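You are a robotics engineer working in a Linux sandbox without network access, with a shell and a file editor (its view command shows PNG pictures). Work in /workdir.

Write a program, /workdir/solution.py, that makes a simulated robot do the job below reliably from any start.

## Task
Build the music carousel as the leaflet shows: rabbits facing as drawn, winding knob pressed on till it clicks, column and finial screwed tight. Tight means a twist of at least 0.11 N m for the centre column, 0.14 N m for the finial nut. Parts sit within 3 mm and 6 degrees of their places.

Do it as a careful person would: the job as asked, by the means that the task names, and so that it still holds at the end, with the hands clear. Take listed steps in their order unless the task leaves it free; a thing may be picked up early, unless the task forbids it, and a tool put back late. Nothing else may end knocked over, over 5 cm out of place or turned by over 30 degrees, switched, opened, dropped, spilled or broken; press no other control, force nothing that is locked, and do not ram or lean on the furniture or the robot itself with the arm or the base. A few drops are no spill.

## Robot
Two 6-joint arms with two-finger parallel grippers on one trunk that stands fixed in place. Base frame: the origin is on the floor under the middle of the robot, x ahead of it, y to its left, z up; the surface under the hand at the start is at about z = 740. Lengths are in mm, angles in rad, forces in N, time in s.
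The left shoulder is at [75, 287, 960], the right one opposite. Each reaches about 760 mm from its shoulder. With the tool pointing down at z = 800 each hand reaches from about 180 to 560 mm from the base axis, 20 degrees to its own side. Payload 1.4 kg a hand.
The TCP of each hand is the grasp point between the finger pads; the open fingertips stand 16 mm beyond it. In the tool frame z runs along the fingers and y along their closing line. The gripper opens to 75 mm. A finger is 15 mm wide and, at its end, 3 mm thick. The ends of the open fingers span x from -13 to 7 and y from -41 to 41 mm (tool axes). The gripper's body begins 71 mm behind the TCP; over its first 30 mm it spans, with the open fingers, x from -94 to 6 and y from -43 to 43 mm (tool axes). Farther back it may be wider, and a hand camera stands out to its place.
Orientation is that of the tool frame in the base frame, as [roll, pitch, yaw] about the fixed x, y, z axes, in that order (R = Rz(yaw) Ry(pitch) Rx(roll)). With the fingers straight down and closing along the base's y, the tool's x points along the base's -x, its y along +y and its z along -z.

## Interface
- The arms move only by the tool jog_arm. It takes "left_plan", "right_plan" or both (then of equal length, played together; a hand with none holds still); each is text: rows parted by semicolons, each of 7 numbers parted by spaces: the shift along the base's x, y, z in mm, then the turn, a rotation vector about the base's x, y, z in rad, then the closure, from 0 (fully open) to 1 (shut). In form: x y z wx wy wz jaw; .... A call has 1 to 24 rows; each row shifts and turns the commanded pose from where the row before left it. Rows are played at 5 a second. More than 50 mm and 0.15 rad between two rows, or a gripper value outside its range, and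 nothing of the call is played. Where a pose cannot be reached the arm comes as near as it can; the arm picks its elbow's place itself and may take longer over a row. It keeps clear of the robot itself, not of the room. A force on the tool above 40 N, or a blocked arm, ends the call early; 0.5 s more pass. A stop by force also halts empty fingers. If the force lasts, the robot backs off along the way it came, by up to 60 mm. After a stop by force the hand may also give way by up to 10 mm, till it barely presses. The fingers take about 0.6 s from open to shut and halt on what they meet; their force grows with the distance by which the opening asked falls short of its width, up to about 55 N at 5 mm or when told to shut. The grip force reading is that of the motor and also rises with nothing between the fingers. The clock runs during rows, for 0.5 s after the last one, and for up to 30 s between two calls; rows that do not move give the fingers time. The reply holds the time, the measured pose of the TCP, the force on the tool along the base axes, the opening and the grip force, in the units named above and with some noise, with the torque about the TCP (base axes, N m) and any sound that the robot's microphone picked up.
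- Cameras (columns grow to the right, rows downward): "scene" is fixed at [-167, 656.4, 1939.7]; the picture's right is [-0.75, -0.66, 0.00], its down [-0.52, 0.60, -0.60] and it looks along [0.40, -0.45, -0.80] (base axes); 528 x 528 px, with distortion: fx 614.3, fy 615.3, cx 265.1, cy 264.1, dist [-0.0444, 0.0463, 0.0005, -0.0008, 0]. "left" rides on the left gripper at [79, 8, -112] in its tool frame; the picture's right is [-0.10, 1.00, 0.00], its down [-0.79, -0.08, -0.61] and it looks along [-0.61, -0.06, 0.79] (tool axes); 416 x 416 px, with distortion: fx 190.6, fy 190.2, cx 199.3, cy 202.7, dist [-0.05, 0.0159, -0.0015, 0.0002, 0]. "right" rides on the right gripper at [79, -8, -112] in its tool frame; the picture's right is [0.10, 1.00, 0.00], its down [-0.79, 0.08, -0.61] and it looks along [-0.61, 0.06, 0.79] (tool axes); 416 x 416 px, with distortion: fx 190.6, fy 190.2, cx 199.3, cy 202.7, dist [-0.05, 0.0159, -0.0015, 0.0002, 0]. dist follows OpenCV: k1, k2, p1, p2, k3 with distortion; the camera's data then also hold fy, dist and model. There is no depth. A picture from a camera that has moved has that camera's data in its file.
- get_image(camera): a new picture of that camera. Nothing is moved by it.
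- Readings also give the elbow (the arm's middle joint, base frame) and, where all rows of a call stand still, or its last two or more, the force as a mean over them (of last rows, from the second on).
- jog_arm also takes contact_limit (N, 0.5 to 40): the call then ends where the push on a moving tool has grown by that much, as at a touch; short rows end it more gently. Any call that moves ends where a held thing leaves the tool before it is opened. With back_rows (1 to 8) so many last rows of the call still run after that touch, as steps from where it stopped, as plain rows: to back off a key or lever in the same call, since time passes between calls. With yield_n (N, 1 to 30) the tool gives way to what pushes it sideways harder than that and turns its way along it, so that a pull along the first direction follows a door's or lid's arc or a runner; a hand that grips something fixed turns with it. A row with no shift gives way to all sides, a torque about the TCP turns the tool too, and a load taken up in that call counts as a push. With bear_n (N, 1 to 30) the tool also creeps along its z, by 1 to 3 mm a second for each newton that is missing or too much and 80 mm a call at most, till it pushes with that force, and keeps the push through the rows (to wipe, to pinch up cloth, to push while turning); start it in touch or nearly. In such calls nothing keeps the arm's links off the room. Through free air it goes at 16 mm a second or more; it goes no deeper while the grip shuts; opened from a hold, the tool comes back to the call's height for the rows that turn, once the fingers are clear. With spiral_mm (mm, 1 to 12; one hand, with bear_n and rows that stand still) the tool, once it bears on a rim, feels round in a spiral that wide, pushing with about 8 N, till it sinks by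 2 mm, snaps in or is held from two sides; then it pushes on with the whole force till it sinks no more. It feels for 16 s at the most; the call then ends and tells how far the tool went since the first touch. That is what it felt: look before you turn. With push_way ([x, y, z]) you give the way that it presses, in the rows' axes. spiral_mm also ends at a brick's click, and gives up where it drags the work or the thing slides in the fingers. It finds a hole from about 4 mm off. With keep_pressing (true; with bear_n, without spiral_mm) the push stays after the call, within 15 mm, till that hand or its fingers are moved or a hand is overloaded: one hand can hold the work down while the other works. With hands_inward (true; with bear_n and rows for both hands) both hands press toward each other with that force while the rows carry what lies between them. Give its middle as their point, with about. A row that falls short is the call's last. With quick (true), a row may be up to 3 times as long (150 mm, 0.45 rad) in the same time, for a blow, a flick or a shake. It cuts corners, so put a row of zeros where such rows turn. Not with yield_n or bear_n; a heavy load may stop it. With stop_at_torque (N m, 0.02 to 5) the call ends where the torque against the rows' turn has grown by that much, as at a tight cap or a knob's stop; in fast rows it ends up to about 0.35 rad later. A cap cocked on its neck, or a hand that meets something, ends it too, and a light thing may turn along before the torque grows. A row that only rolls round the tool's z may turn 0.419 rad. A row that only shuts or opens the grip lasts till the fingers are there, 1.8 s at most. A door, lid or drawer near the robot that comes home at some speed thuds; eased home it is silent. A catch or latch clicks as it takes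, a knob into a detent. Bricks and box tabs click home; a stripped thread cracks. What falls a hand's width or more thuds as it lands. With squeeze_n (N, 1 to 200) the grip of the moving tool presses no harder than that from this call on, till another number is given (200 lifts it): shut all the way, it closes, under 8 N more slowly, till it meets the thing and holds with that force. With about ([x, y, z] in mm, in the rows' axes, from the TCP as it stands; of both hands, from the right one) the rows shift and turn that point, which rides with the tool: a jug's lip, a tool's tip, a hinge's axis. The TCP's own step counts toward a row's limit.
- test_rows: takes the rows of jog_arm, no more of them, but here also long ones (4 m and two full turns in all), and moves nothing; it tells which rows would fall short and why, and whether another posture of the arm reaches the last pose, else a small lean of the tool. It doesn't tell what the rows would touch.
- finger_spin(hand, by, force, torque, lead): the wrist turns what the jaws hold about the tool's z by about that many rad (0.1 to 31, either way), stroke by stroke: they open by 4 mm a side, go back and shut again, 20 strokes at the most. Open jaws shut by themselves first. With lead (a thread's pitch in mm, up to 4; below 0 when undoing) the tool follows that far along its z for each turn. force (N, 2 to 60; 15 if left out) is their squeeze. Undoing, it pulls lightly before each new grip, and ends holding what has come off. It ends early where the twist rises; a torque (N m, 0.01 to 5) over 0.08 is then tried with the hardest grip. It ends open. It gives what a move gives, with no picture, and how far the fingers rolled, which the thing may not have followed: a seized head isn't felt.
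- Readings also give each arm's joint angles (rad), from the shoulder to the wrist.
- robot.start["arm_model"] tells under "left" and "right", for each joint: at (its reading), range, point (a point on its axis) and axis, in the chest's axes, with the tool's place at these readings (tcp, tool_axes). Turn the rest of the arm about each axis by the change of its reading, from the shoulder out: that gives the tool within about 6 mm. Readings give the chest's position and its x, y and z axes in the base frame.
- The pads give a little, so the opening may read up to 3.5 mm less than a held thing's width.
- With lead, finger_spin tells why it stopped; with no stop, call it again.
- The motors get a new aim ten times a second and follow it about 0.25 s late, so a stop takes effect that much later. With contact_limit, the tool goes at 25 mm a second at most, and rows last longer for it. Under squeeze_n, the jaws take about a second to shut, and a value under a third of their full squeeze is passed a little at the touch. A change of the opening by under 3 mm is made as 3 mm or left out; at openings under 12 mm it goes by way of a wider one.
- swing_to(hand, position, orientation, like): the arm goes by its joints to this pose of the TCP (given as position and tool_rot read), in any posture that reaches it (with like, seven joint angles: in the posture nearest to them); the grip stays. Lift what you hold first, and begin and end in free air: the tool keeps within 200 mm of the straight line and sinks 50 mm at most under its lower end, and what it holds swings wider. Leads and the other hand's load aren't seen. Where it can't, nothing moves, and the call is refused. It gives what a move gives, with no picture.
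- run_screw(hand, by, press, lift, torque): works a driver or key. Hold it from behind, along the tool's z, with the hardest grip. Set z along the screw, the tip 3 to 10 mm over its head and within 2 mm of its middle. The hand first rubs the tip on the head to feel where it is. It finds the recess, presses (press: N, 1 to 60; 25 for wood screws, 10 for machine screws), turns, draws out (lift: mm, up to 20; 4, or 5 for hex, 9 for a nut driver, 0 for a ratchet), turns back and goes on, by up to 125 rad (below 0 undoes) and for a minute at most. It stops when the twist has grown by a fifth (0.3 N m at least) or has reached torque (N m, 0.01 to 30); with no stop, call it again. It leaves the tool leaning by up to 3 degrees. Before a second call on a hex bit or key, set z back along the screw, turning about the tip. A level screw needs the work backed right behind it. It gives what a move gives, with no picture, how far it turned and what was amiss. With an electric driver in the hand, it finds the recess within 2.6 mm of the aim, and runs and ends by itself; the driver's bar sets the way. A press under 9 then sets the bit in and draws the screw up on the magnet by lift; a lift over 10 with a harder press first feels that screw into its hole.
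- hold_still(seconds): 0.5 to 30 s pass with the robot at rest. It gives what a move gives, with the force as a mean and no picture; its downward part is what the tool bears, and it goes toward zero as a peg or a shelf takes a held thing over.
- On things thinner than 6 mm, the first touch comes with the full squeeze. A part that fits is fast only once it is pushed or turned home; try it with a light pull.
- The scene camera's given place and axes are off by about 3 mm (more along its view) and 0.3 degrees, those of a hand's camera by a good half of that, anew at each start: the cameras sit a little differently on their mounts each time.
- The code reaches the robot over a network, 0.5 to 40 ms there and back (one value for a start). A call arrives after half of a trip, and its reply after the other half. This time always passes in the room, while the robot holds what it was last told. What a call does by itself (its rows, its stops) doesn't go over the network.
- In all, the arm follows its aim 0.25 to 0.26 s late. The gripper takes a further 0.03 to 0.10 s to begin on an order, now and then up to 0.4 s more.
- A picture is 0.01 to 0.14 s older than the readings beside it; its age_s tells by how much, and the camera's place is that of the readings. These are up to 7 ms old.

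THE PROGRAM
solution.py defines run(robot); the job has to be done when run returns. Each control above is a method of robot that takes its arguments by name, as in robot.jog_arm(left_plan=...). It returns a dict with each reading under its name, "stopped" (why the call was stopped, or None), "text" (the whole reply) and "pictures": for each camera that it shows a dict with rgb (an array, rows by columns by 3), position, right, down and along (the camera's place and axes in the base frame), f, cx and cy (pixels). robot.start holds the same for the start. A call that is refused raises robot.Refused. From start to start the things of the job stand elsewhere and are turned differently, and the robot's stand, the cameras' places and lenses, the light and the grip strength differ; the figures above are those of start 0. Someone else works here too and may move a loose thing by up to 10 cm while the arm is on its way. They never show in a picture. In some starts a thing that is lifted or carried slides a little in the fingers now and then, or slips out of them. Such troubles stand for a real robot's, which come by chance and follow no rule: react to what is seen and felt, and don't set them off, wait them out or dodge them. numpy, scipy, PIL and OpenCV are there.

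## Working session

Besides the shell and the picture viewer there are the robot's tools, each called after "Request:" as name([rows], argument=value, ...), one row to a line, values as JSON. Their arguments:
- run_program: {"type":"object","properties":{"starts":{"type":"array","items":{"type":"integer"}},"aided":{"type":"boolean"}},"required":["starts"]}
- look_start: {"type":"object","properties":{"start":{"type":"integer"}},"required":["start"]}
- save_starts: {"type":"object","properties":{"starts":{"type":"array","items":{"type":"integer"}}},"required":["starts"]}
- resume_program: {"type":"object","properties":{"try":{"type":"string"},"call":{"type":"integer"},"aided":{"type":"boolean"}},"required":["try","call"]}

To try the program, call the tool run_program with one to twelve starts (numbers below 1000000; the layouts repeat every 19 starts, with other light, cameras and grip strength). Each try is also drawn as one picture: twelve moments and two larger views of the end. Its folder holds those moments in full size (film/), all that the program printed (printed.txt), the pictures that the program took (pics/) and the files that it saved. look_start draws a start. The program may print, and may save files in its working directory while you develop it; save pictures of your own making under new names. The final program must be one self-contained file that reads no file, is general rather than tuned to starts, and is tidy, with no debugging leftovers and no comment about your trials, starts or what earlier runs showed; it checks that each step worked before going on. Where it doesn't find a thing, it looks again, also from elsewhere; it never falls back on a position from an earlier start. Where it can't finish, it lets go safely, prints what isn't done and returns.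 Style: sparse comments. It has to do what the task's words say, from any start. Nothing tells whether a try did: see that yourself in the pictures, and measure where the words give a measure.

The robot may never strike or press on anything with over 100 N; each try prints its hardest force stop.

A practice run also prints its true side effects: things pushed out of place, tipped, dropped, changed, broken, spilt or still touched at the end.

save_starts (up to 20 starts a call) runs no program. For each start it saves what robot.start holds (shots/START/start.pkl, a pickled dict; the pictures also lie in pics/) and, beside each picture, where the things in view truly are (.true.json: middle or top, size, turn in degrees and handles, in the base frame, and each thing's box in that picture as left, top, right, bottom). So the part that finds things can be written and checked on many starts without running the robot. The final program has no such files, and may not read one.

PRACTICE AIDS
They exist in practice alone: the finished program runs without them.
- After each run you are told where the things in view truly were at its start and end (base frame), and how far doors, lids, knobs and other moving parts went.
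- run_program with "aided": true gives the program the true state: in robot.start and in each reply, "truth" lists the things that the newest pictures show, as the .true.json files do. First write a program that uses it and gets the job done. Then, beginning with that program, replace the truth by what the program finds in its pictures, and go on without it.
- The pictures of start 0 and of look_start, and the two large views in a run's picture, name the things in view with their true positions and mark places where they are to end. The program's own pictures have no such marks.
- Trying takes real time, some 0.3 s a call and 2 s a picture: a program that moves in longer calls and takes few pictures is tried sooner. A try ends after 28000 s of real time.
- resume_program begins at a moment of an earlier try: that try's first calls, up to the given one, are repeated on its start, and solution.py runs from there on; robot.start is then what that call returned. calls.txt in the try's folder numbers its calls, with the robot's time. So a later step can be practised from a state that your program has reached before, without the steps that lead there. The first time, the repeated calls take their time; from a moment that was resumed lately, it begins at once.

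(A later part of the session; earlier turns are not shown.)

```bash
cd /workdir && cat dev/p8_job.py
```

```text
# ---------------------------------------------------------------- the job

# How a part is held: its width there, where the fingers close, how low their tips go, and how hard they press.
HOLDS = {
    "movement": (6, (0, 0), 34, 40), "large gear": (18.4, (0, 0), 5.5, 25), "small gear": (15.8, (0, 0), 5.5, 25),
    "deck": (25.7, SPINDLE, 12.3, 30), "tree": (22.6, (0, 0), 17, 25), "knob": (22.2, (0, 0), 4, 25),
    "turntable": (22, (0, 0), 8, 30), "column": (21.8, (0, 0), 50, 30), "rabbit": (10, (0, 0), 23, 35),
    "pole": (7.2, (0, 0), 50, 50), "canopy": (22.4, (0, 0), 25.5, 30), "finial": (20.6, (0, 0), 2.5, 30),
}
# How far above its seat a part first meets it, and above which height it isn't down.
ENTRIES = {
    "movement": (4.6, 2.4), "large gear": (64, 4), "small gear": (14, 4), "deck": (50, 2.8), "tree": (8, 3.5),
    "knob": (12.5, 5), "turntable": (30, 3.5), "column": (8, 4), "rabbit": (7, 3), "pole": (10.4, 4),
    "canopy": (43, 3), "finial": (3, 1.8),
}
TIGHT = {"column": 0.11, "finial": 0.14}
FREE_TURNING = ("tree", "knob", "column", "pole", "finial")
SLIDE = np.array([1, 0.2, 3, 0.5 * DEG, 3 * DEG, 4 * DEG])
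CREEP = np.array([0.15, 0.05, 0.15, 0.1 * DEG, 0.35 * DEG, 0.3 * DEG])


def hold_pose(x, y, floor, yaw, tilt):
    """The tool's pose in a part's frame, with the pads' ends on the line x, y and their lowest corner at floor."""
    R = tool_axes(yaw, tilt)
    low = (np.array([(FRONT, 0, 14), (2, 0, TIP), (-4, 0, TIP), (-19, 0, 0)]) @ R.T)[:, 2].min()
    return pose(R, [*((x, y) - (R @ [-1.5, 0, 10])[:2]), floor - low])


def holds_for(kind):
    """The ways to hold a part, each with a cost."""
    _, (x, y), floor, _ = HOLDS[kind]
    yaws, shifts = ((0, 180), (0, -5, 5)) if kind == "rabbit" else (range(0, 360, 15), (0,))
    return [(hold_pose(x + shift, y, floor, yaw * DEG, tilt * DEG), (tilt / 14) ** 2 + (shift / 8) ** 2)
            for yaw in yaws for shift in shifts for tilt in range(-28, 43, 7)]


def above(T, height):
    return at(z=height) @ T


def upright(T):
    return at(*T[:3, 3], yaw_of(T))


def heading_of(tool):
    return np.arctan2(-tool[1, 0], -tool[0, 0])


def lean(T):
    return np.arccos(np.clip(T[2, 2], -1, 1))


def base_of(arm):
    return np.array([60, -300 * SIDE[arm.hand], 0])


def strain(arm, T, lift):
    """How awkward it is for an arm to be at T and above it."""
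    q = np.array([joints(arm.hand, above(T, h)) for h in (0, lift)]) - arm.basis @ arm.errors
    room = np.minimum(q - LOW, HIGH - q).min(0)
    if room.min() < 0.06:
        return np.inf
    return 12 * (np.maximum(0.45 - room, 0) ** 2).sum() + 0.35 * q[0, 5] ** 2 + q[0, 4] ** 2


class Job:
    def __init__(self, robot):
        self.robot, self.world = robot, World()
        self.arms = [Arm(robot, self.world, hand) for hand in SIDE]
        self.scene = self.world.enrol(Thing("camera", None, View(robot.start["pictures"]["scene"]).given),
                                      spread(3.5, 4, 0.3, 0.3))
        self.parts, self.bodies, self.known = {}, [], []
        self.ends = table_ends(self.first_views())

    def first_views(self):
        return [(view, view.given) for view in map(View, self.robot.start["pictures"].values())]

    # -------- moving about

    def travel(self, arm, T, margin=18):
        """Goes to T over whatever stands between."""
        P, start = gripper_points(max(arm.opening, 75 * (1 - arm.jaw))), arm.pose()
        if arm.held:
            P = np.vstack([P, apply(arm.held.local, arm.held.shape.outline)])
        for height in np.arange(min(start[2, 3], T[2, 3]), 1060, 12):
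            ends = [above(end, max(height - end[2, 3], 0)) for end in (start, T)]
            a, b = (np.clip(joints(arm.hand, end), LOW, HIGH) for end in ends)
            count = int(norm(start[:3, 3] - T[:3, 3]) / 20 + np.abs(a - b).max() / 0.3) + 2
            if all(self.world.clearance(apply(forward(arm.hand, a + (b - a) * u), P), [arm.held]) > margin
                   for u in np.linspace(0, 1, count)):
                break
        up = arm.straight(start, ends[0], 20) if height > start[2, 3] + 1 else []
        down = arm.straight(ends[1], T, 16) if height > T[2, 3] + 1 else []
        arm.follow(up + arm.arc(a, b) + down)

    def park(self, arm):
        """Draws an arm in and turns it aside, but not past the table's end."""
        fits = [a for a in np.arange(0, 1.5, 0.05) if 285 * np.sin(a) + 48 * np.cos(a) < self.ends[arm.hand] - 340]
        heading = -SIDE[arm.hand] * max(fits, default=0)
        T = pose(tool_axes(heading, 0), base_of(arm) + [175 * np.cos(heading), 175 * np.sin(heading), 985])
        if norm(gap(T, arm.pose())[:3]) > 25:
            self.travel(arm, T)

    def settle(self, arm, goal, point, within, pace=6.0):
        """Moves till a point of the tool lies where goal() wants it, going by the readings."""
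        for _ in range(3):
            arm.line(goal(), pace, point)
            miss = apply(goal(), point) - apply(arm.pose(), point)
            log("  settle", miss)
            if norm(miss * [1, 1, 0.4]) < within:
                break
        if norm(miss) > 12:
            raise Trouble(f"the {arm.hand} arm doesn't get to where it should")

    def align(self, arm, goal, point, within, tries=3):
        """The same, going by pictures."""
        for _ in range(tries):
            self.settle(arm, goal, point, 0.8 * within)
            self.look(arm)
            miss = apply(goal(), point) - apply(arm.pose(), point)
            log("align", miss)
            if norm(miss * [1, 1, 0.4]) < within:
                break

    # -------- seeing

    def look(self, arm):
        """Takes a picture, and follows what has been pushed aside or has slid in the fingers."""
        view = arm.look()
        sight = (view, arm.camera, arm.gripper)
        for body in self.bodies:
            shown, seen = self.world.matched(body)
            if body.parent is None and shown > 150 and seen < 0.45 * shown:
                log("poor", body.kind, shown, seen)
                if not self.world.recheck(*sight, body, spread(5, yaw=4), 1.4) and seen < 0.25 * shown:
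                    self.world.recheck(*sight, body, spread(30, yaw=12), 2)
        if arm.held and arm.held.seen < 0.4:
            self.world.recheck(*sight, arm.held, SLIDE, 1.8, 0.55, PADS)
        return view

    def overview(self):
        for arm in self.arms:
            self.park(arm)
        return View(self.robot.get_image(camera="scene")["pictures"]["scene"])

    def survey(self):
        for name in ("case", *LAYOUT):
            body = self.world.enrol(Thing(name, None, at(z=TABLE)), np.zeros(6))
            self.bodies.append(body)
            for kind, x, y in LAYOUT.get(name, ()):
                part = self.world.enrol(Thing(kind, body, at(x, y, 5)), spread(0.4, yaw=0.5))
                part.home = body, part.local
                self.parts.setdefault(kind, []).append(part)
        self.case = self.bodies[0]
        log("ends", self.ends)
        view = self.overview()
        for body in self.bodies:
            self.find(body, view, self.first_views())

    def fits(self, body, view, camera, screens, cameras, sigma):
        """Whether a picture bears out where the pictures of cameras put the case or a tray."""
        saved = self.world.save()
        self.world.put(body, None, locate(self.world.family(body), cameras), sigma)
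        self.world.observe(view, camera, self.world.family(body), screens)
        shown, seen = self.world.matched(body)
        log("located", body.kind, body.local[:2, 3], yaw_of(body.local) / DEG, shown, seen)
        if seen > 0.55 * shown + 10:
            return True
        self.world.restore(saved)
        return False

    def find(self, body, view, others):
        """Finds the case or a tray in the scene camera's picture, or else looks for it with the hands."""
        scene = [(view, self.scene.pose())]
        if (self.fits(body, view, self.scene, (), scene, spread(10, yaw=3))
                or self.fits(body, view, self.scene, (), scene + others, spread(20, yaw=7))):
            return
        guess = locate(self.world.family(body), scene + others)[:3, 3]
        for spot in (guess, *([500, y, TABLE] for y in (0, -300, 300, -600))):
            arm = min(self.arms, key=lambda a: norm((spot - base_of(a))[:2]))
            if abs(spot[1]) < self.ends[arm.hand] - 150:
                self.ready(arm, spot)
                self.travel(arm, self.viewpoint(arm, spot, 0, 0.3, 1000))
                view = arm.look()
                if self.fits(body, view, arm.camera, arm.gripper, [(view, arm.camera.pose())], spread(14, yaw=5)):
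                    return
        raise Trouble(f"the {body.kind} can't be found")

    def viewpoint(self, arm, spot, turn=0.0, tilt=0.0, z=950):
        base = base_of(arm)
        heading = np.arctan2(*(spot - base)[1::-1])
        reach = np.clip(norm((spot - base)[:2]) - 60, 230, 400)
        return pose(tool_axes(heading + turn, tilt), base + [reach * np.cos(heading), reach * np.sin(heading), z])

    def beside(self, arm, part):
        """A pose from which a part shows from another side than now."""
        T = above(arm.pose(), 15)
        pivot = at(*part.pose()[:3, 3])
        ways = [pivot @ at(yaw=turn) @ inv(pivot) @ T for turn in (-0.9, -0.6, 0.6, 0.9)] + [T]
        return min(ways, key=lambda U: min(strain(arm, U, 0), 50) + 20 * (U is T))

    def ready(self, arm, spot):
        """Clears the way for an arm. At its first use it views the kit from three sides, which shows its errors."""
        for other in self.arms:
            if other is not arm:
                self.park(other)
        if arm not in self.known:
            for turn, tilt, z in ((0, 0, 950), (0.5, 0.25, 930), (-0.5, 0.1, 910)):
                self.travel(arm, self.viewpoint(arm, spot, turn, tilt, z))
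                arm.look(calibrate=True)
            self.known.append(arm)

    def present(self, arm, view, part):
        evidence = Comparison(view, arm.camera.pose(), self.world.things + arm.gripper, part).evidence(part.pose())
        return evidence.mean() if len(evidence) > 8 else 0.0

    # -------- taking hold

    def choose(self, part, start, seats, holds, width, rise):
        """The cost, arm, hold and seat that are easiest to reach at both ends and leave the gripper clear."""
        options = []
        for arm in self.arms:
            for hold, cost in holds:
                first = cost + strain(arm, start @ hold, 60)
                if first < np.inf:
                    options += [(first + 1.5 * strain(arm, seat.pose() @ hold, rise), arm, hold, seat)
                                for seat in seats]
        options.sort(key=lambda o: o[0])
        wide, narrow, best = gripper_points(width + 14), gripper_points(width + 6), (np.inf, None, None, None)
        for cost, arm, hold, seat in options[:300]:
            if cost >= best[0]:
                break
            room = min(self.world.clearance(apply(above(T @ hold, h), P), [part])
                       for T, P in ((start, wide), (seat.pose(), narrow)) for h in (0, 15))
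            cost += 3 * max(4 - room, 0) + 0.05 * max(12 - room, 0) * (room > 6)
            if cost < best[0] and room > 0.5:
                best = (cost, arm, hold, seat)
        log("choose", part.kind, best[0], best[1] and (best[1].hand, "tilt", np.arcsin(best[2][2, 0]) / -DEG,
            [joints(best[1].hand, T @ best[2]) for T in (start, best[3].pose())]))
        return best

    def take(self, arm, part, hold, width, squeeze):
        def goal(height=0.0):
            return above(part.pose() @ hold, height)
        outline = apply(part.pose(), part.shape.outline)
        clear = outline[:, 2].max() - goal()[2, 3] + TIP
        self.ready(arm, part.pose()[:3, 3])
        arm.jaw = 1 - (width + 14) / 75
        self.travel(arm, goal(clear + 30))
        self.world.loosen(part, spread(1, yaw=1))
        view = self.look(arm)
        log("seen", part.kind, part.seen, part.shown, self.present(arm, view, part))
        if part.seen < 0.4 and not self.world.recheck(view, arm.camera, arm.gripper, part, spread(6, yaw=10), 1.6):
            if part.seen < 0.15 or self.present(arm, view, part) < 0:
                raise Trouble(f"the {part.kind} isn't where it was")
        self.settle(arm, lambda: goal(clear + 4), PADS, 3.5, 10)
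        self.align(arm, lambda: goal(0.5), PADS, 1.4)
        arm.grip(0, squeeze)
        if abs(arm.opening - width + 1) > 3:
            raise Trouble(f"the {part.kind} isn't between the fingers")
        self.world.loosen(part, spread(0.7, tilt=1 if part.kind == "pole" else 0.2, yaw=1))
        arm.look()
        local, planned = inv(arm.pose()) @ part.pose(), inv(hold)
        log("grip", arm.opening, width, gap(local, planned) * [1, 1, 1, 57, 57, 57], part.seen)
        local = pose(rot(gap(local, planned)[3:] * [0, 1, 0]) @ planned[:3, :3], local[:3, 3])
        local[1, 3] = planned[1, 3]
        self.world.put(part, arm, local, np.array([0.3, 0.2, 0.3, 0.5 * DEG, 0.8 * DEG, 1.0 * DEG]), PADS)
        arm.held = part

    def release(self, arm, parent, local, sigma):
        arm.relax()
        part, arm.held = arm.held, None
        self.world.put(part, parent, local, sigma)
        arm.grip(arm.opening + (7 if part.kind == "rabbit" else 10))

    def draw_case(self):
        """Slides the case, by a wall, to where the hands can stand upright over it."""
        T, trays = self.case.pose(), self.bodies[1:]
        outline = self.case.shape.outline[::3] * [1, 1, 0] + [0, 0, 8]

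        def effort(p):
            far = [min(max(norm((tray.pose()[:3, 3] - base_of(arm))[:2]) - 450, 0) ** 2 / 4
                       + max(norm(p - base_of(arm)[:2]) - 385, 0) ** 2 for arm in self.arms) for tray in trays]
            return far[0] + 2 * far[1] + 3 * norm(p - T[:2, 3])
        spots = [np.array([x, y]) for x in np.arange(335, 470, 15) for y in T[1, 3] + np.arange(-120, 121, 10)]
        for spot in sorted(spots, key=effort):
            if effort(spot) > effort(T[:2, 3]) - 1500:
                return
            if all(self.world.clearance(apply(at(*(spot + u * (T[:2, 3] - spot)), TABLE, yaw_of(T)), outline)
                                        + [0, 0, 2], [self.case]) > 9 for u in (0, 0.2, 0.4, 0.6)):
                break
        log("spot", spot)
        goal = Thing("seat", None, at(*spot, TABLE, yaw_of(T)))
        holds = [(hold_pose(side * 91, y, 22, np.pi / 2, tilt * DEG), (tilt / 15) ** 2 + (y / 50) ** 2)
                 for side in (-1, 1) for y in (-40, -20, 0) for tilt in (0, 10, 20, 30)]
        _, arm, hold, _ = self.choose(self.case, T, [goal], holds, 14, 60)
        self.take(arm, self.case, hold, 8, 25)
        arm.touching = True
        arm.line(goal.pose() @ hold, 12)
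        beyond = np.clip(gap(goal.pose() @ hold, arm.pose())[:2], -25, 25)
        arm.line(at(*beyond) @ goal.pose() @ hold, 8)
        self.set_down_case(arm)
        arm.line(above(arm.pose(), 70), 14)
        self.look(arm)
        log("case", self.case.pose()[:3, 3], yaw_of(self.case.pose()) / DEG, self.case.seen)

    def set_down_case(self, arm):
        T = upright(self.case.pose())
        T[2, 3] = TABLE
        self.release(arm, None, T, spread(4, yaw=3))

    # -------- fitting a part

    def carry(self, arm, part, hold, seat, entry):
        width, _, _, squeeze = HOLDS[part.kind]
        self.take(arm, part, hold, width, squeeze)
        arm.line(above(arm.pose(), 22), 6)
        self.look(arm)
        log("held", part.seen, part.shown, gap(part.local, inv(hold)) * [1, 1, 1, 57, 57, 57], arm.opening)
        self.world.loosen(part, CREEP, PADS)
        self.world.loosen(seat.parent, spread(0.2, yaw=0.6 if seat.parent.kind == "turntable" else 0.1))
        self.world.loosen(self.case, spread(0.5, yaw=0.3))
        self.travel(arm, above(seat.pose() @ inv(part.local), entry + 20))
        self.look(arm)
        log("held", part.seen, part.shown, gap(part.local, inv(hold)) * [1, 1, 1, 57, 57, 57], arm.opening)

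    def insert(self, arm, seat, entry, down):
        """Lowers the held part into its seat. Where it catches, it is jiggled, or lifted and aimed anew."""
        part = arm.held
        nose = (*HOLDS[part.kind][1], 0)
        level, arm.clicked = entry, False

        def goal(height, x=0.0, y=0.0, turn=0.0):
            heading = at(yaw=heading_of(arm.pose()))
            shift = at(*apply(heading, [x, y, height]))
            return shift @ seat.pose() @ at(*nose) @ at(yaw=turn * DEG) @ inv(at(*nose)) @ inv(part.local)

        def miss():
            return apply(part.pose(), nose) - apply(seat.pose(), nose)
        for aim in ((0, 0, 0), (0, 0, 0), (1.3, 0, 1), (-1.3, 0, -1), (0, 1.2, -1), (0, -1.2, 1), (2.4, 0, 0),
                    (-2.4, 0, 0)):
            point, deep = apply(part.local, nose), max(level - 10, -1.5)
            self.align(arm, lambda: goal(level + 4, *aim), point, 0.9)
            arm.line(goal(deep, *aim), 1.7, point)
            log("entered", miss(), "level", level)
            if miss()[2] > max(level - 4, down / 2):
                arm.touching, deep = True, max(miss()[2] - 6, -4)
                arm.follow([(arm.solve(goal(deep, 3 * np.cos(a), 3 * np.sin(a)), point), np.zeros(6))
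                            for a in np.arange(12) * np.pi / 4] + [(arm.solve(goal(deep), point), np.zeros(6))])
                arm.touching = False
                log("jiggled", miss())
            if deep > -1.5 and miss()[2] < level - 3.5:
                arm.line(goal(-1.5), 4, point, push=1)
            self.world.loosen(part, CREEP, PADS)
            self.look(arm)
            log("down", miss(), part.seen)
            if miss()[2] < down and norm(miss()[:2]) < 4:
                return
            level = min(miss()[2] + 2, entry) if down < miss()[2] and norm(miss()[:2]) < 4 else entry
            self.world.loosen(part, SLIDE / 4, PADS)
            arm.line(above(arm.pose(), level + 4 - miss()[2]), 4, point)
        raise Trouble(f"the {part.kind} doesn't go in")

    def press_home(self, arm):
        T, point = arm.pose(), arm.held.local[:3, 3]
        arm.grip(0, 60)
        arm.touching = True
        for force in (9, 15, 21, 26, 30, 33):
            if not arm.clicked:
                arm.line(T, 2, point, push=force, rest=2)
                log("press", force, gap(arm.pose(), T)[:3], arm.force())
        arm.relax()

    def leave(self, arm, seat, down):
        """Lets go, and checks that the part has stayed in its seat."""
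        part, local = arm.held, upright(seat.local)
        self.release(arm, seat.parent, local, spread(0.5, down / 2, 1.5, 2.5))
        arm.line(above(arm.pose(), 45), 9)
        view = self.look(arm)
        if part.seen < 0.5:
            log("aside", part.seen, part.shown, self.present(arm, view, part))
            self.travel(arm, self.beside(arm, part))
            view = self.look(arm)
        if part.seen < 0.5:
            self.world.recheck(view, arm.camera, arm.gripper, part, spread(2.5, 4, 6, 8), 1.5, 0.5)
        off = gap(part.local, local)
        log("placed", part.kind, off * [1, 1, 1, 57, 57, 57], part.seen, part.shown, self.present(arm, view, part))
        if part.seen < 0.2 or part.seen < 0.4 and self.present(arm, view, part) < 0.1:
            raise Trouble(f"the {part.kind} has left its seat")
        ray = unit(part.pose()[:3, 3] - arm.camera.pose()[:3, 3]) @ seat.parent.pose()[:3, :3]
        if off[2] > down + 0.5 or norm(np.cross(off[:3], ray)) > 3.5 or lean(part.local) > 7 * DEG:
            raise Trouble(f"the {part.kind} isn't down in its seat")
        if part.kind == "turntable" and abs(off[5]) > 4 * DEG:
            raise Trouble("the turntable is turned")
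        self.world.put(part, seat.parent, local, spread(0.5, 0.4, 1.5 if part.kind == "pole" else 0.5, 2.5))
        self.world.observe(view, arm.camera, [part], arm.gripper)

    def mount(self, part, parent, local):
        entry, down = ENTRIES[part.kind]
        turns = range(0, 360, 30) if part.kind in FREE_TURNING else (0,)
        seats = [Thing("seat", parent, local @ at(yaw=turn * DEG)) for turn in turns]
        holds, width = holds_for(part.kind), HOLDS[part.kind][0]
        cost, arm, hold, seat = self.choose(part, part.pose(), seats, holds, width, entry + 20)
        if cost > 14:
            self.turn_round(part, seats, holds, cost)
            cost, arm, hold, seat = self.choose(part, part.pose(), seats, holds, width, entry + 20)
        if not arm:
            raise Trouble(f"no way to carry the {part.kind}")
        self.carry(arm, part, hold, seat, entry)
        self.insert(arm, seat, entry, down)
        if part.kind == "knob":
            self.press_home(arm)
        self.leave(arm, seat, down)
        if part.kind == "knob" and not arm.clicked:
            raise Trouble("the knob hasn't clicked")

    def turn_round(self, part, seats, holds, direct):
        """Stands a part on a free piece of a tray, where that makes for a better hold."""
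        width, best = HOLDS[part.kind][0], (direct - 4, None)
        ring = np.array([(35 * np.cos(a), 35 * np.sin(a), 45) for a in np.arange(12) * np.pi / 6])
        spots = [(tray, x, y) for tray in self.bodies[1:] for x in (-100, 0, 100) for y in (-90, 0, 90)
                 if self.world.clearance(apply(tray.pose() @ at(x, y), ring), [part]) > 28]
        spots.sort(key=lambda s: min(norm((apply(s[0].pose(), [*s[1:], 0]) - base_of(arm))[:2])
                                     + norm((part.pose()[:3, 3] - base_of(arm))[:2]) for arm in self.arms))
        for tray, x, y in spots[:2]:
            for turn in range(0, 360, 20):
                stand = Thing("seat", tray, at(x, y, 5, turn * DEG))
                second = self.choose(part, stand.pose(), seats, holds, width, 30)[0]
                if second < best[0]:
                    first, *way = self.choose(part, part.pose(), [stand], holds, width, 30)
                    best = min(best, (first + second, way), key=lambda b: b[0])
        if best[1]:
            arm, hold, stand = best[1]
            self.carry(arm, part, hold, stand, 0)
            self.insert(arm, stand, 2, 2)
            self.leave(arm, stand, 3)

    def tighten(self, part):
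        """Turns a part clockwise, stroke by stroke, till the fingers slip on it at more than the twist asked for."""
        width, floor = HOLDS[part.kind][0], {"column": 50, "finial": 3.5}[part.kind]
        arm = min(self.arms, key=lambda a: norm((part.pose()[:3, 3] - base_of(a))[:2]))
        self.ready(arm, part.pose()[:3, 3])
        heading = np.arctan2(*(part.pose()[:3, 3] - base_of(arm))[1::-1])
        squeeze, idle = 30, None

        def grasp(turn, height=0.0):
            return pose(tool_axes(heading - turn, 0), apply(part.pose(), [0, 0, floor + TIP + height]))

        def stroke(a, b, push=0.0):
            load = np.array([0, 0, -push, 0, 0, 0])
            turns = np.linspace(a, b, int(abs(b - a) / 0.143) + 2)[1:]
            return [(np.clip(joints(arm.hand, grasp(turn)), LOW, HIGH), load) for turn in turns]
        arm.jaw = 1 - (width + 14) / 75
        self.travel(arm, grasp(-1.65, 45))
        for count in range(20):
            self.align(arm, lambda: grasp(-1.65), PADS, 1.3, 2)
            arm.grip(0, squeeze)
            log("stroke", count, arm.opening, part.local[:3, 3], part.seen)
            if abs(arm.opening - width + 1) > 3:
                raise Trouble(f"the {part.kind} isn't between the fingers")
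            arm.touching, turn = True, -1.65
            while turn < 1.3:
                free = arm.follow(stroke(turn, 1.6, 1), 1, stop_at_torque=0.17)
                turn = wrap(heading - heading_of(arm.pose()))
                log("turned", turn, free, arm.reply[arm.hand + "_moment"], (arm.pose() - grasp(turn))[:3, 3])
                if idle is None:
                    idle = np.clip(arm.twist(), 0.03, 0.08)
                    log("idle", idle)
                if free and arm.reply[arm.hand + "_moment"][2] < idle + 0.08:
                    break
                for _ in range(4):
                    arm.follow(stroke(turn, turn + 0.05) + stroke(turn + 0.05, turn + 0.1))
                    turn, twist = turn + 0.1, arm.twist()
                    log("twist", twist, squeeze, arm.reply[arm.hand + "_grasp_force"])
                    if twist > idle + 0.02 + 1.15 * TIGHT[part.kind]:
                        arm.relax()
                        arm.grip(width + 14)
                        arm.line(above(arm.pose(), 45), 9)
                        self.world.loosen(self.case, spread(2, yaw=3))
                        self.look(arm)
                        log("tight", part.local[:3, 3], part.seen)
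                        return
                    if twist < idle + 0.05:
                        break
                    squeeze += 9
                    arm.grip(0, squeeze)
            arm.relax()
            arm.grip(width + 14)
            self.world.loosen(part, spread(0.1, 0.7, 0.3))
            arm.follow(stroke(turn, -1.65))
        raise Trouble(f"the {part.kind} doesn't come tight")

    # -------- putting things right

    def back_off(self, arm):
        """Lifts a hand away. What it still holds goes back to where it came from."""
        arm.touching, part = False, arm.held
        if part is self.case:
            self.set_down_case(arm)
        elif part and arm.opening > HOLDS[part.kind][0] - 3:
            home = Thing("seat", *part.home)
            arm.line(above(arm.pose(), 15), 5)
            self.travel(arm, above(home.pose() @ inv(part.local), 32))
            self.look(arm)
            try:
                self.insert(arm, home, 12, 3)
            finally:
                self.release(arm, home.parent, home.local, spread(2, 1, 2, 4))
        elif part:
            arm.held = None
            self.world.put(part, None, part.pose(), np.zeros(6))
        elif arm.jaw == 1:
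            arm.grip(arm.opening + 10)
        if arm.pose()[2, 3] < 900:
            arm.line(above(arm.pose(), 50), 9)

    def recover(self):
        """Frees the hands and finds the case and the trays anew."""
        for arm in self.arms:
            self.back_off(arm)
        view = self.overview()
        for body in self.bodies:
            self.world.observe(view, self.scene, self.world.family(body))
            shown, seen = self.world.matched(body)
            log("check", body.kind, shown, seen)
            if seen < 0.5 * shown + 10:
                self.find(body, view, [])

    def attempt(self, step, *args):
        for left in (3, 2, 1, 0):
            try:
                return step(*args)
            except Trouble as trouble:
                log("TROUBLE", trouble)
                if not left:
                    raise
                self.recover()

    def steps(self):
        P = self.parts
        case, deck, table, canopy = self.case, P["deck"][0], P["turntable"][0], P["canopy"][0]
        yield self.draw_case, ()
        yield self.mount, (P["movement"][0], case, at(*SHAFT, 8))
        yield self.mount, (P["large gear"][0], case, at(*SPINDLE, 26))
        yield self.mount, (P["small gear"][0], case, at(*PIN, 26))
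        yield self.mount, (deck, case, at(0, 0, 38))
        for tree, place in zip(P["tree"], TREES):
            yield self.mount, (tree, deck, at(*place, 11))
        yield self.mount, (P["knob"][0], deck, at(*SHAFT, 14))
        yield self.mount, (table, deck, at(*SPINDLE, 22))
        yield self.mount, (P["column"][0], table, at(z=22))
        yield self.tighten, (P["column"][0],)
        for rabbit, saddle in zip(P["rabbit"], SADDLES):
            yield self.mount, (rabbit, table, saddle @ pose(rot([4 * DEG, 0, 0]), [0, 0, 6]))
        for pole, socket in zip(P["pole"], SOCKETS):
            yield self.mount, (pole, table, socket @ at(z=6))
        yield self.mount, (canopy, table, at(z=70))
        yield self.mount, (P["finial"][0], canopy, at(z=41.5))
        yield self.tighten, (P["finial"][0],)
        yield self.overview, ()
```

```bash
cd /workdir && cat dev/p7_arm.py dev/p4_kin.py dev/p0_head.py
```

```text
# ---------------------------------------------------------------- arms

FRICTION = np.array([1.5, 5, 3.5, 2, 2.3, 2]) / 1000
# The true joint angles differ from the readings by a fixed part, a wandering part, flex under weight and backlash.
FIXED, WANDER = np.array([20, 20, 20, 35, 35, 35]) / 1000, np.array([2, 2, 2, 4, 4, 4]) / 1000
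FLEX, BACKLASH = np.array([0, 1, 1, 4, 4, 0]) / 1000, np.array([1.5, 0.3, 0.3, 1, 1.5, 1.5]) / 1000
PLAY = 0.0025
PADS = (0, 0, 10)


class Trouble(Exception):
    pass


class Arm:
    """An arm with its camera. Poses are true ones: the readings, corrected by what the pictures have shown."""
    ESTIMATES = ("errors",)

    def __init__(self, robot, world, hand):
        self.robot, self.world, self.hand, side = robot, world, hand, SIDE[hand]
        self.errors = np.r_[np.zeros(18), PLAY, np.zeros(5)]
        world.enrol(self, np.r_[FIXED, WANDER, FLEX, BACKLASH])
        self.play, self.lead, self.travelled = np.zeros((3, 6))
        self.q, self.jaw, self.held, self.touching, self.clicked = None, 0.0, None, False, False
        self.fingers = [Thing("finger", self, at(), finger_shape(s, s != side)) for s in (-1, 1)]
        self.gripper = self.fingers + [Thing("palm", self, at(), palm_shape(side))]
        self.read(robot.start)
        self.command = forward(hand, self.q)
        self.mount = inv(self.command) @ View(robot.start["pictures"][hand]).given
        self.camera = world.enrol(Thing("camera", self, self.mount), spread(1.4, 1.4, 0.2, 0.2))

    def terms(self, q, play):
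        return np.hstack([np.eye(6), np.eye(6), np.diag(weight_torques(self.hand, q)), -np.diag(play)])

    def angles(self):
        return self.q + self.basis @ self.errors

    def pose(self):
        return forward(self.hand, self.angles())

    def shift(self, d):
        self.errors = self.errors + d

    def twists(self, size):
        M = np.zeros((6, size))
        M[:, self.index] = jacobian(self.hand, self.angles(), np.zeros(3)) @ self.basis
        return M

    def played(self, play, step):
        return np.clip(play + step / PLAY, -1, 1)

    def note(self, q):
        if self.q is not None:
            self.play = self.played(self.play, q - self.q)
            self.travelled = self.travelled + np.abs(q - self.q)
        self.q, self.basis = q, self.terms(q, self.play)

    def read(self, reply):
        self.reply, self.opening = reply, reply[self.hand + "_opening"]
        R = Rotation.from_euler("xyz", reply[self.hand + "_tool_rot"]).as_matrix()
        self.note(joints(self.hand, pose(R, reply[self.hand + "_position"])))
        for finger, side in zip(self.fingers, (-1, 1)):
            finger.local = at(0, side * self.opening / 2)
        self.clicked |= any(line.startswith("heard") and ("snap" in line or "click" in line)
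                            for line in reply["text"].splitlines())

    def look(self, calibrate=False):
        view = View(self.robot.get_image(camera=self.hand)["pictures"][self.hand])
        self.note(joints(self.hand, view.given @ inv(self.mount)))
        keep = np.ones(24)
        keep[6:12] = np.exp(-norm(self.travelled) / 1.5 - 0.004)
        self.world.evolve(self, keep, np.r_[np.zeros(6), WANDER, np.zeros(12)] * np.sqrt(1 - keep ** 2))
        self.errors, self.travelled = self.errors * keep, np.zeros(6)
        if calibrate:
            self.world.observe(view, self.camera, self.gripper, self.gripper)
        self.world.observe(view, self.camera, self.world.things, self.gripper)
        return view

    def trim(self, excess):
        """Learns by how much the joints trail their command, unless the tool is held up by something."""
        miss = jacobian(self.hand, self.q)[:3] @ excess
        share = 0.1 if -unit(miss) @ self.force() > 3 else 1 if norm(miss) > 2 else 0.6
        self.command = forward(self.hand, joints(self.hand, self.command) - share * excess)

    def follow(self, path, rest=1, **options):
        """Plays a row for each set of true joint angles, leading each joint by its friction and by the load."""
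        rows, before, play = [], self.q, self.play
        lag = joints(self.hand, self.command) - self.lead - before
        excess = lag - np.clip(lag, -FRICTION, FRICTION)
        if path and not self.touching:
            self.trim(excess)
        lag -= excess
        for goal, load in path:
            moving = goal - before - self.terms(goal, play) @ self.errors
            play = self.played(play, moving * (1 + 3 * (np.abs(moving) > 0.001)))
            q = goal - self.terms(goal, play) @ self.errors
            lag, before = np.clip(lag + 2 * (q - before), -FRICTION, FRICTION), q
            self.lead = jacobian(self.hand, q).T @ load / STIFFNESS
            d = gap(forward(self.hand, np.clip(q + lag + self.lead, LOW, HIGH)), self.command)
            pieces = int(max(norm(d[:3]) / 49, norm(d[3:]) / 0.147)) + 1
            for _ in range(pieces):
                rows.append(np.r_[np.round(d[:3] / pieces, 1), np.round(d[3:] / pieces, 3)])
                self.command = nudged(self.command, rows[-1])
        return self.play_rows(rows + [np.zeros(6)] * rest, **options)

    def play_rows(self, rows, **options):
        for i in range(0, len(rows), 24):
            plan = ";".join(" ".join(f"{v:.3f}" for v in (*row, self.jaw)) for row in rows[i:i + 24])
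            self.read(self.robot.jog_arm(**{self.hand + "_plan": plan}, **options))
            cause = self.reply["stopped"] or "out of reach" in self.reply["text"] and "out of reach"
            if cause:
                self.command, self.lead = forward(self.hand, self.q), np.zeros(6)
                if "torque" in cause:
                    return False
                raise Trouble(f"the {self.hand} arm was stopped: {cause}")
        return True

    def solve(self, T, point):
        """Joint angles for T. A small step sideways is left to the wrist, as the first joint has backlash."""
        q, first = joints(self.hand, T), self.angles()[0]
        if abs(q[0] - first) < 0.004:
            J = jacobian(self.hand, q, apply(T, point)) * np.array([1, 1, 1, 8, 8, 8])[:, None]
            q += np.r_[1, -np.linalg.lstsq(J[:, 1:], J[:, 0], rcond=None)[0]] * (first - q[0])
        return np.clip(q, LOW, HIGH)

    def straight(self, start, T, pace, point=PADS, push=0.0):
        """A straight path at about pace mm a row, which ends pushing down with a force."""
        d = gap(T, start)
        count = int(max(norm(d[:3]), norm(d[3:]) * 250) / pace) + 1
        load = np.r_[0, 0, -push, np.cross(T[:3, :3] @ point, [0, 0, -push])]
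        return [(self.solve(nudged(start, d * u), point), load * u) for u in np.arange(1, count + 1) / count]

    def arc(self, a, b):
        """A path between two sets of joint angles that starts and ends gently."""
        d = gap(forward(self.hand, b), forward(self.hand, a))
        count = int(max(norm(d[:3]) / 28, np.abs(b - a).max() / 0.085, norm(d[3:]) / 0.085)) + 2
        return [(a + (b - a) * u, np.zeros(6)) for u in (1 - np.cos(np.pi * np.arange(1, count + 1) / count)) / 2]

    def line(self, T, pace=12.0, point=PADS, push=0.0, rest=1):
        self.follow(self.straight(self.pose(), T, pace, point, push), rest)

    def relax(self):
        self.touching = False
        self.line(self.pose())

    def grip(self, opening, squeeze=25):
        self.jaw = float(np.clip(1 - opening / 75, 0, 1))
        self.follow([], 2, squeeze_n=squeeze)

    def force(self):
        return np.array(self.reply[self.hand + "_contact_force"])

    def twist(self):
        """The mean torque about the vertical that the resting tool bears."""
        readings = []
        for _ in range(3):
            self.read(self.robot.hold_still(seconds=0.5))
            readings.append(self.reply[self.hand + "_moment"][2])
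        return np.mean(readings)
# ---------------------------------------------------------------- arm geometry

SIDE = {"left": -1, "right": 1}
FOREARM = np.hypot(245, 60)
LOW = np.array([-2.58, -1.53, 0.25, -1.53, -1.53, -2.06])
HIGH = np.array([2.58, 2.05, 3.05, 1.53, 1.53, 2.06])
STIFFNESS = np.array([80.0, 80, 80, 10, 10, 10]) * 1000
MASSES = (0.0, 1.47, 0.98, 0.47, 0.40, 0.75)


def tool_axes(yaw, tilt):
    """Fingers down, leaning forward by tilt, the camera behind them."""
    return rot([0, 0, yaw]) @ rot([0, np.pi - tilt, 0])


def chain(hand, q):
    """The tool's pose, and the joints' points and axes."""
    p, R = np.array([60, -300 * SIDE[hand], 960.0]), np.eye(3)
    points, axes = [], []
    for angle, k, link in zip(q, (2, 1, 1, 1, 0, 2),
                              ([20, 0, 0], [0, 0, 264], [-60, 0, 245], [0, 0, 74], [0, 0, 0], [44, 0, 166.3])):
        points.append(p)
        axes.append(R[:, k])
        R = R @ rot(np.eye(3)[k] * angle)
        p = p + R @ link
    return pose(R, p), np.array(points), np.array(axes)


def forward(hand, q):
    return chain(hand, q)[0]


def jacobian(hand, q, point=None):
    T, points, axes = chain(hand, q)
    return np.vstack([np.cross(axes, (T[:3, 3] if point is None else point) - points).T, axes.T])


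def joints(hand, T):
    """Joint angles for a tool pose; the arm is stretched toward a pose that it can't reach."""
    c = apply(T, [-44, 0, -166.3]) - [60, -300 * SIDE[hand], 960]
    heading = np.arctan2(c[1], c[0])
    M = rot([0, 0, -heading]) @ T[:3, :3]
    pitch = np.arctan2(M[0, 2], M[2, 2]) % (2 * np.pi)
    r, h = np.hypot(c[0], c[1]) - 20 - 74 * np.sin(pitch), c[2] - 74 * np.cos(pitch)
    bend = np.arccos(np.clip((r * r + h * h - 264 ** 2 - FOREARM ** 2) / (2 * 264 * FOREARM), -1, 1))
    shoulder = np.arctan2(r, h) - np.arctan2(FOREARM * np.sin(bend), 264 + FOREARM * np.cos(bend))
    elbow = bend + np.arctan2(60, 245)
    M = rot([0, -pitch, 0]) @ M
    sway = np.arctan2(-M[1, 2], M[2, 2])
    M = rot([-sway, 0, 0]) @ M
    return np.array([heading, shoulder, elbow, pitch - shoulder - elbow, sway, np.arctan2(M[1, 0], M[0, 0])])


def slack(hand, T):
    """How far the nearest joint is from its end."""
    q = joints(hand, T)
    return min((q - LOW).min(), (HIGH - q).min())


def weight_torques(hand, q):
    T, points, axes = chain(hand, q)
    ends = np.vstack([points, apply(T, [-44, 0, -20])])
    middles = (ends[:-1] + ends[1:]) / 2
    return np.array([sum(axes[j] @ np.cross(middles[k] - points[j], [0, 0, -0.00981 * MASSES[k]])
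                         for k in range(j, 6)) for j in range(6)])


"""Builds the music carousel of the leaflet, guided by models fitted to the pictures."""
from copy import copy
from functools import cached_property

import cv2
import numpy as np
from scipy.linalg import block_diag
from scipy.spatial import ConvexHull
from scipy.spatial.transform import Rotation

TABLE = 740.0
DEG = np.pi / 180


# ---------------------------------------------------------------- poses

def rot(v):
    return cv2.Rodrigues(np.array(v, float))[0]


def rotvec(R):
    return Rotation.from_matrix(R).as_rotvec()


def pose(R, p):
    T = np.eye(4)
    T[:3, :3], T[:3, 3] = R, p
    return T


def at(x=0.0, y=0.0, z=0.0, yaw=0.0):
    return pose(rot([0, 0, yaw]), [x, y, z])


def inv(T):
    return pose(T[:3, :3].T, -T[:3, :3].T @ T[:3, 3])


def apply(T, P):
    return np.asarray(P, float) @ T[:3, :3].T + T[:3, 3]


def yaw_of(T):
    return np.arctan2(T[1, 0] - T[0, 1], T[0, 0] + T[1, 1])


def wrap(a, period=2 * np.pi):
    return (a + period / 2) % period - period / 2


def nudged(T, d):
    """T shifted by d[:3] and turned by d[3:] about its own origin, in the outer axes."""
    return pose(rot(d[3:]) @ T[:3, :3], T[:3, 3] + d[:3])


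def gap(A, B):
    """The nudge that takes B to A."""
    return np.r_[A[:3, 3] - B[:3, 3], rotvec(A[:3, :3] @ B[:3, :3].T)]


def norm(v):
    return float(np.linalg.norm(v))


def unit(v):
    return v / np.maximum(np.linalg.norm(v, axis=-1, keepdims=True), 1e-9)
```

```bash
cd /workdir && cat dev/p5_world.py dev/p6_find.py
```

```text
# ---------------------------------------------------------------- where things are

def spread(xy, z=0.03, tilt=0.02, yaw=0.0):
    """Standard deviations of a pose, from millimetres and degrees."""
    return np.array([xy, xy, z, tilt * DEG, tilt * DEG, yaw * DEG])


class Thing:
    """A part or a camera. Its pose is held in the frame of what carries it."""
    ESTIMATES = ("parent", "local", "shown", "seen")

    def __init__(self, kind, parent, local, shape=None):
        self.kind, self.parent, self.local, self.shape = kind, parent, local, shape or SHAPES.get(kind)
        self.index = np.arange(0)
        self.shown, self.seen = 0.0, 0.0

    def pose(self):
        return self.local if self.parent is None else self.parent.pose() @ self.local

    def shift(self, d):
        self.local = nudged(self.local, d)

    def rides_on(self, other):
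        return self is other or isinstance(self.parent, Thing) and self.parent.rides_on(other)

    def twists(self, size):
        """The motion about the base's origin for a unit change of each estimated number."""
        M = np.zeros((6, size)) if self.parent is None else self.parent.twists(size)
        if len(self.index):
            R = np.eye(3) if self.parent is None else self.parent.pose()[:3, :3]
            M[:, self.index] = np.block([[R, np.cross(self.pose()[:3, 3], R.T).T], [np.zeros((3, 3)), R]])
        return M


class World:
    """One Kalman filter over the things, the cameras and the arms' errors, fed with edges."""

    def __init__(self):
        self.nodes, self.things, self.cov = [], [], np.zeros((0, 0))
        self.random = np.random.default_rng(0)

    def enrol(self, node, sigma):
        node.index = len(self.cov) + np.arange(len(sigma))
        self.cov = block_diag(self.cov, np.diag(np.square(sigma)))
        self.nodes.append(node)
        if getattr(node, "shape", None):
            self.things.append(node)
        return node

    def loosen(self, thing, sigma, pivot=None):
        """Allows for a shift, and for a turn about a pivot given in the carrier's frame."""
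        A = np.diag(sigma)
        if pivot is not None:
            A[:3, 3:] = np.cross(A[3:, 3:], thing.local[:3, 3] - pivot).T
        self.cov[np.ix_(thing.index, thing.index)] += A @ A.T

    def put(self, thing, parent, local, sigma, pivot=None):
        thing.parent, thing.local = parent, local
        self.cov[thing.index] = self.cov[:, thing.index] = 0
        self.loosen(thing, sigma, pivot)

    def evolve(self, node, keep, sigma):
        """Lets a node's numbers fade to a share of themselves and take on new noise."""
        self.cov[node.index] *= keep[:, None]
        self.cov[:, node.index] *= keep
        self.cov[node.index, node.index] += np.square(sigma)

    def shift(self, d):
        for node in self.nodes:
            if d[node.index].any():
                node.shift(d[node.index])

    def linearise(self, view, camera, things, wanted):
        """The edges to expect, and how their pixels move with the estimated numbers."""
        eye, items = camera.pose(), [(t.shape, t.pose()) for t in things]
        e = Edges(view, eye, items, [things.index(t) for t in wanted])
        size = len(self.cov)
        J, own = np.zeros((len(e.uv), 2, size)), camera.twists(size)
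        for k in np.unique(e.item):
            m = e.item == k
            P = apply(items[k][1], e.point[m])
            g = np.stack([view.project(apply(inv(eye), P + 0.01 * d)) - e.uv[m] for d in np.eye(3)], -1) / 0.01
            J[m] = np.concatenate([g, np.cross(P[:, None], g)], -1) @ (things[k].twists(size) - own)
        return e, J

    def search(self, view, e, J):
        """The likeliest change of the estimate, where it's too unsure for the edges to be matched at once."""
        values, vectors = np.linalg.eigh(self.cov)
        root = vectors * np.sqrt(np.maximum(values, 0))
        share = e.trust / np.sqrt(20 + np.bincount(e.item, e.trust)[e.item])
        chosen = self.random.choice(len(share), min(260, len(share)), False, share / share.sum())
        few, A = e.subset(chosen), (J[chosen] @ root).reshape(-1, len(root))
        _, sizes, ways = np.linalg.svd(A / np.sqrt(len(chosen)), full_matrices=False)
        count = min(8, (sizes > 0.8).sum())
        if count == 0 or sizes[0] < 1.5:
            return np.zeros(len(root))
        sizes, ways = sizes[:count], ways[:count]
        A = A @ ways.T
        Z = self.random.normal(size=(int(min(6000, 100 * np.prod(1 + sizes[:3] / 2))), count)) * 1.3
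        Z[0] = 0
        for pixels in (3.0, 2.0, 1.3, 0.8, 0.5, 0):
            merit = np.concatenate([few.score(view, few.uv + (z @ A.T).reshape(len(z), -1, 2)).sum(1)
                                    for z in np.array_split(Z, len(Z) // 300 + 1)]) - 0.5 * (Z ** 2).sum(1)
            best = Z[np.argsort(-merit)[:16]]
            Z = np.vstack([best, np.repeat(best, 25, 0)
                           + self.random.normal(size=(25 * len(best), count)) * np.minimum(pixels / sizes, 0.7)])
        return root @ ways.T @ best[0]

    def observe(self, view, camera, wanted, screens=()):
        """Fits the estimate to a picture, and notes for each thing how much of it showed and matched."""
        things = self.things + list(screens)
        for thing in wanted:
            thing.shown = thing.seen = 0.0
        e, J = self.linearise(view, camera, things, wanted)
        if e.trust.sum() < 5:
            return
        moved = self.search(view, e, J)
        self.shift(moved)
        belief = np.ones(len(things))
        for reach in (4.0, 3.0, 2.0):
            e, J = self.linearise(view, camera, things, wanted)
            offset, weight = e.match(view, e.uv, reach)
            J = np.einsum("ni,nik->nk", e.normal, J)
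            active = np.nonzero(np.abs(J).sum(0) > 1e-6)[0]
            J, P = J[:, active], self.cov[:, active]
            counted = weight * belief[e.item] / (1 + np.bincount(e.item, weight)[e.item] / 60) / 0.5 ** 2
            miss = offset
            for _ in range(5):
                w = counted / (1 + (miss / (0.3 * reach)) ** 2)
                H = J.T @ (J * w[:, None])
                gain = P @ np.linalg.inv(np.eye(len(active)) + H @ P[active])
                total = gain @ (J.T @ (w * (offset + J @ moved[active])))
                miss = offset - J @ (total - moved)[active]
            self.shift(total - moved)
            moved = total
            shown = np.bincount(e.item, e.trust, len(things))
            seen = np.bincount(e.item, weight * (np.abs(miss) < 1.1), len(things)) / (shown + 1e-6)
            belief = np.clip((seen - 0.12) / 0.2, 0, 1)
        self.cov = self.cov - gain @ H @ P.T
        self.cov = (self.cov + self.cov.T) / 2
        for thing, a, b in zip(things, shown, seen):
            if thing in wanted:
                thing.shown, thing.seen = a, b

    def family(self, body):
        return [thing for thing in self.things if thing.rides_on(body)]

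    def matched(self, body):
        """How much edge of a thing and its load the last picture should have shown, and how much it did."""
        return np.array([(t.shown, t.shown * t.seen) for t in self.family(body)]).sum(0)

    def save(self):
        return self.cov.copy(), [{name: getattr(node, name) for name in node.ESTIMATES} for node in self.nodes]

    def restore(self, saved):
        self.cov = saved[0].copy()
        for node, values in zip(self.nodes, saved[1]):
            vars(node).update(values)

    def recheck(self, view, camera, screens, body, sigma, gain, least=0.35, pivot=None):
        """Tries whether a thing has moved by about sigma, and keeps that if gain times as much of it then fits."""
        saved, (expected, before), was = self.save(), self.matched(body), body.local
        self.loosen(body, sigma, pivot)
        self.observe(view, camera, self.family(body), screens)
        shown, seen = self.matched(body)
        better = seen > max(gain * before + 2, least * max(shown, 0.8 * expected))
        log("  moved" if better else "  stays", body.kind, before, seen, shown, gap(body.local, was) * [1, 1, 1, 57, 57, 57])
        if not better:
            self.restore(saved)
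        return better

    def clearance(self, P, skip=()):
        """How near the points come to the table or to a thing."""
        least = P[:, 2].min() - TABLE
        for thing in self.things:
            if thing not in skip:
                Q = apply(inv(thing.pose()), P)
                middle, radius = thing.shape.ball
                Q = Q[np.linalg.norm(Q - middle, axis=1) < radius + min(least, 40)]
                if len(Q):
                    least = min(least, thing.shape.distance(Q).min())
        return least


# ---------------------------------------------------------------- finding things

CELL = 4.0
GRID = np.stack(np.meshgrid(np.arange(100, 860, CELL), np.arange(-1050, 1050, CELL), indexing="ij"), -1)


def tints(rgb):
    """Log red and log blue against green, and log brightness."""
    c = np.log(np.asarray(rgb, np.float32) + 6)
    return np.stack([c[..., 0] - c[..., 1], c[..., 2] - c[..., 1], c.mean(-1)], -1)


def materials(t):
    """How much each pixel looks like the table, a tray, the deck and the case."""
    kinds = ((PINE, (0.07, 0.1, 0.5)), (BLUE, (0.1, 0.13, 0.7)), (GREEN, (0.15, 0.2, 0.6)),
             (np.multiply(WALNUT, 0.8), (0.13, 0.2, 0.5)))
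    return [np.exp(-0.5 * (((t - tints(c)) / width) ** 2).sum(-1) ** 2 / 4).astype(np.float32) for c, width in kinds]


def table_map(view, camera, height):
    """The materials that a picture shows over the grid, at a height above the table."""
    P = apply(inv(camera), np.dstack([GRID, np.full(GRID.shape[:2], TABLE + height)]))
    uv = view.project(P)
    shown = view.inside(uv, 1) & (P[..., 2] > 0.6 * np.hypot(P[..., 0], P[..., 1]))
    t = tints(sample(view.rgb, uv))
    wood = shown & (GRID[..., 0] > 210) & (t[..., 0] - t[..., 1] > 0.33) & (t[..., 2] > np.median(t[shown, 2]) - 0.3)
    if wood.sum() < 200:
        return np.zeros((4, *shown.shape), np.float32)
    return np.array(materials(t - np.median(t[wood], 0) + tints(PINE))) * shown


def table_ends(cameras):
    """How far to each side the table is seen to reach. Beyond that there may be a wall."""
    shown = np.max([table_map(view, camera, 0).sum(0) for view, camera in cameras], 0)
    near = (GRID[:, 0, 0] > 220) & (GRID[:, 0, 0] < 560)
    ys = np.r_[0, GRID[0, :, 1][(shown[near] > 0.8).mean(0) > 0.3]]
    return {"left": ys.max(), "right": -ys.min()}


def locate(family, cameras):
    """The pose at which the case or a tray, with its load, best fits the pictures."""
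    items = [(t.shape, at(z=TABLE) @ inv(family[0].pose()) @ t.pose()) for t in family]
    kinds = [t.kind for t in family]
    height, half = (8, 60) if kinds[0] != "case" else (45 if "deck" in kinds else 20, 34)
    maps = np.mean([table_map(view, camera, height) for view, camera in cameras], 0)
    u = np.arange(-half, half + 1) * CELL
    X, Y = np.meshgrid(u, u, indexing="ij")
    rays = unit(np.c_[X.ravel(), Y.ravel(), np.full(X.size, -5000.0)])
    _, colour, who = trace(items, at(z=TABLE + 5000), rays)
    body = (who >= 0).reshape(X.shape).astype(np.uint8)
    near = cv2.dilate(body, np.ones((9, 9))) > 0
    drawn = np.array(materials(tints(colour).reshape(*X.shape, 3))) * near
    stencils = (2 * drawn - drawn.sum(0)).astype(np.float32)
    best = (-np.inf, None)
    for yaw in np.arange(-140, -39, 3.0):
        turn = cv2.getRotationMatrix2D((half, half), yaw, 1)
        fit = sum(cv2.matchTemplate(m, cv2.warpAffine(s, turn, X.shape), cv2.TM_CCORR) for m, s in zip(maps, stencils))
        i, j = np.unravel_index(fit.argmax(), fit.shape)
        if fit[i, j] > best[0]:
            best = fit[i, j], at(*GRID[i + half, j + half], TABLE, yaw * DEG)
    return best[1]


class Comparison:
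    """A picture held against how the known things would look without one of them."""
    WIDTH = np.array([0.14, 0.2, 0.5])

    def __init__(self, view, camera, things, part):
        self.view, self.camera, self.shape = view, camera, part.shape
        self.items = [(t.shape, t.pose()) for t in things if t is not part]
        self.uv = np.stack(np.meshgrid(*(np.arange(1, n - 1, 2.0) for n in view.size)), -1)
        self.rays = view.rays(self.uv.reshape(-1, 2))
        self.far, colour, _ = trace(self.items, camera, self.rays)
        self.hits = apply(camera, self.rays * self.far[:, None])
        self.valid = (self.far < 700) & (self.hits[:, 0] > 205) & (colour.sum(1) > 150)
        self.tints = tints(sample(view.rgb, self.uv).reshape(-1, 3))
        self.tints -= np.median((self.tints - tints(colour))[self.valid], 0)
        self.unlike = self.distance(slice(None), colour)

    def distance(self, pixels, colour):
        return np.linalg.norm((self.tints[pixels] - tints(colour)) / self.WIDTH, axis=1)

    def evidence(self, T):
        """From -1 to 1 for each pixel that the part would cover at T: whether it looks like the part."""
        middle, radius = self.shape.ball
        o = apply(inv(self.camera) @ T, middle)
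        i = np.nonzero(o @ o - (self.rays @ o) ** 2 < radius ** 2)[0]
        far, colour, who = trace([(self.shape, T)], self.camera, self.rays[i])
        shown = (who == 0) & (far < self.far[i])
        i, colour = i[shown], colour[shown]
        return np.clip(self.unlike[i] - self.distance(i, colour), -1, 1)

    def patches(self):
        """For each unexplained patch in the part's colours: the ray to it, the height behind it and its area."""
        colours = {tuple(c[6:]) for c in self.shape.cones} | {tuple(c) for _, c in self.shape.hulls}
        like = np.min([self.distance(slice(None), np.multiply(c, 0.85)) for c in colours], 0)
        mask = (self.valid & (like < 2.2) & (self.unlike > like + 0.8)).reshape(self.uv.shape[:2]).astype(np.uint8)
        count, labels = cv2.connectedComponents(cv2.morphologyEx(mask, cv2.MORPH_OPEN, np.ones((2, 2))))
        for k in range(1, count):
            i = np.nonzero(labels.ravel() == k)[0]
            area = ((2 * self.far[i] / self.view.f[0]) ** 2 * self.rays[i, 2] ** 3).sum()
            yield self.camera[:3, :3] @ unit(self.rays[i].mean(0)), np.percentile(self.hits[i, 2], 40), area

    def resting(self, ray, floor):
        """The pose, standing, lying or upside down, in which the part best explains a patch."""
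        eye, (middle, radius) = self.camera[:3, 3], self.shape.ball
        P, best = self.shape.outline, []
        for lean, handicap in ((0, 1), (0.5, 0.95), (-0.5, 0.95), (1, 0.85)):
            for yaw in np.arange(0, 360, 15) * DEG:
                R = rot([0, 0, yaw]) @ rot([lean * np.pi, 0, 0])
                centre = eye + ray * (floor - ((P - middle) @ R[2]).min() - eye[2]) / ray[2]
                T = pose(R, centre - R @ middle)
                best.append((self.evidence(T).sum(), handicap, T))
        results = []
        for score, handicap, T in sorted(best, key=lambda b: -b[0] * b[1])[:8]:
            for step in radius * np.array([0.3, 0.15, 0.15, 0.07]):
                tries = [nudged(T, sign * step * np.eye(6)[k] / (radius if k == 5 else 1))
                         for k in (0, 1, 5) for sign in (-1, 1)]
                score, T = max([(score, T)] + [(self.evidence(U).sum(), U) for U in tries], key=lambda b: b[0])
            results.append((score * handicap, T))
        return max(results, key=lambda b: b[0])[1]
```

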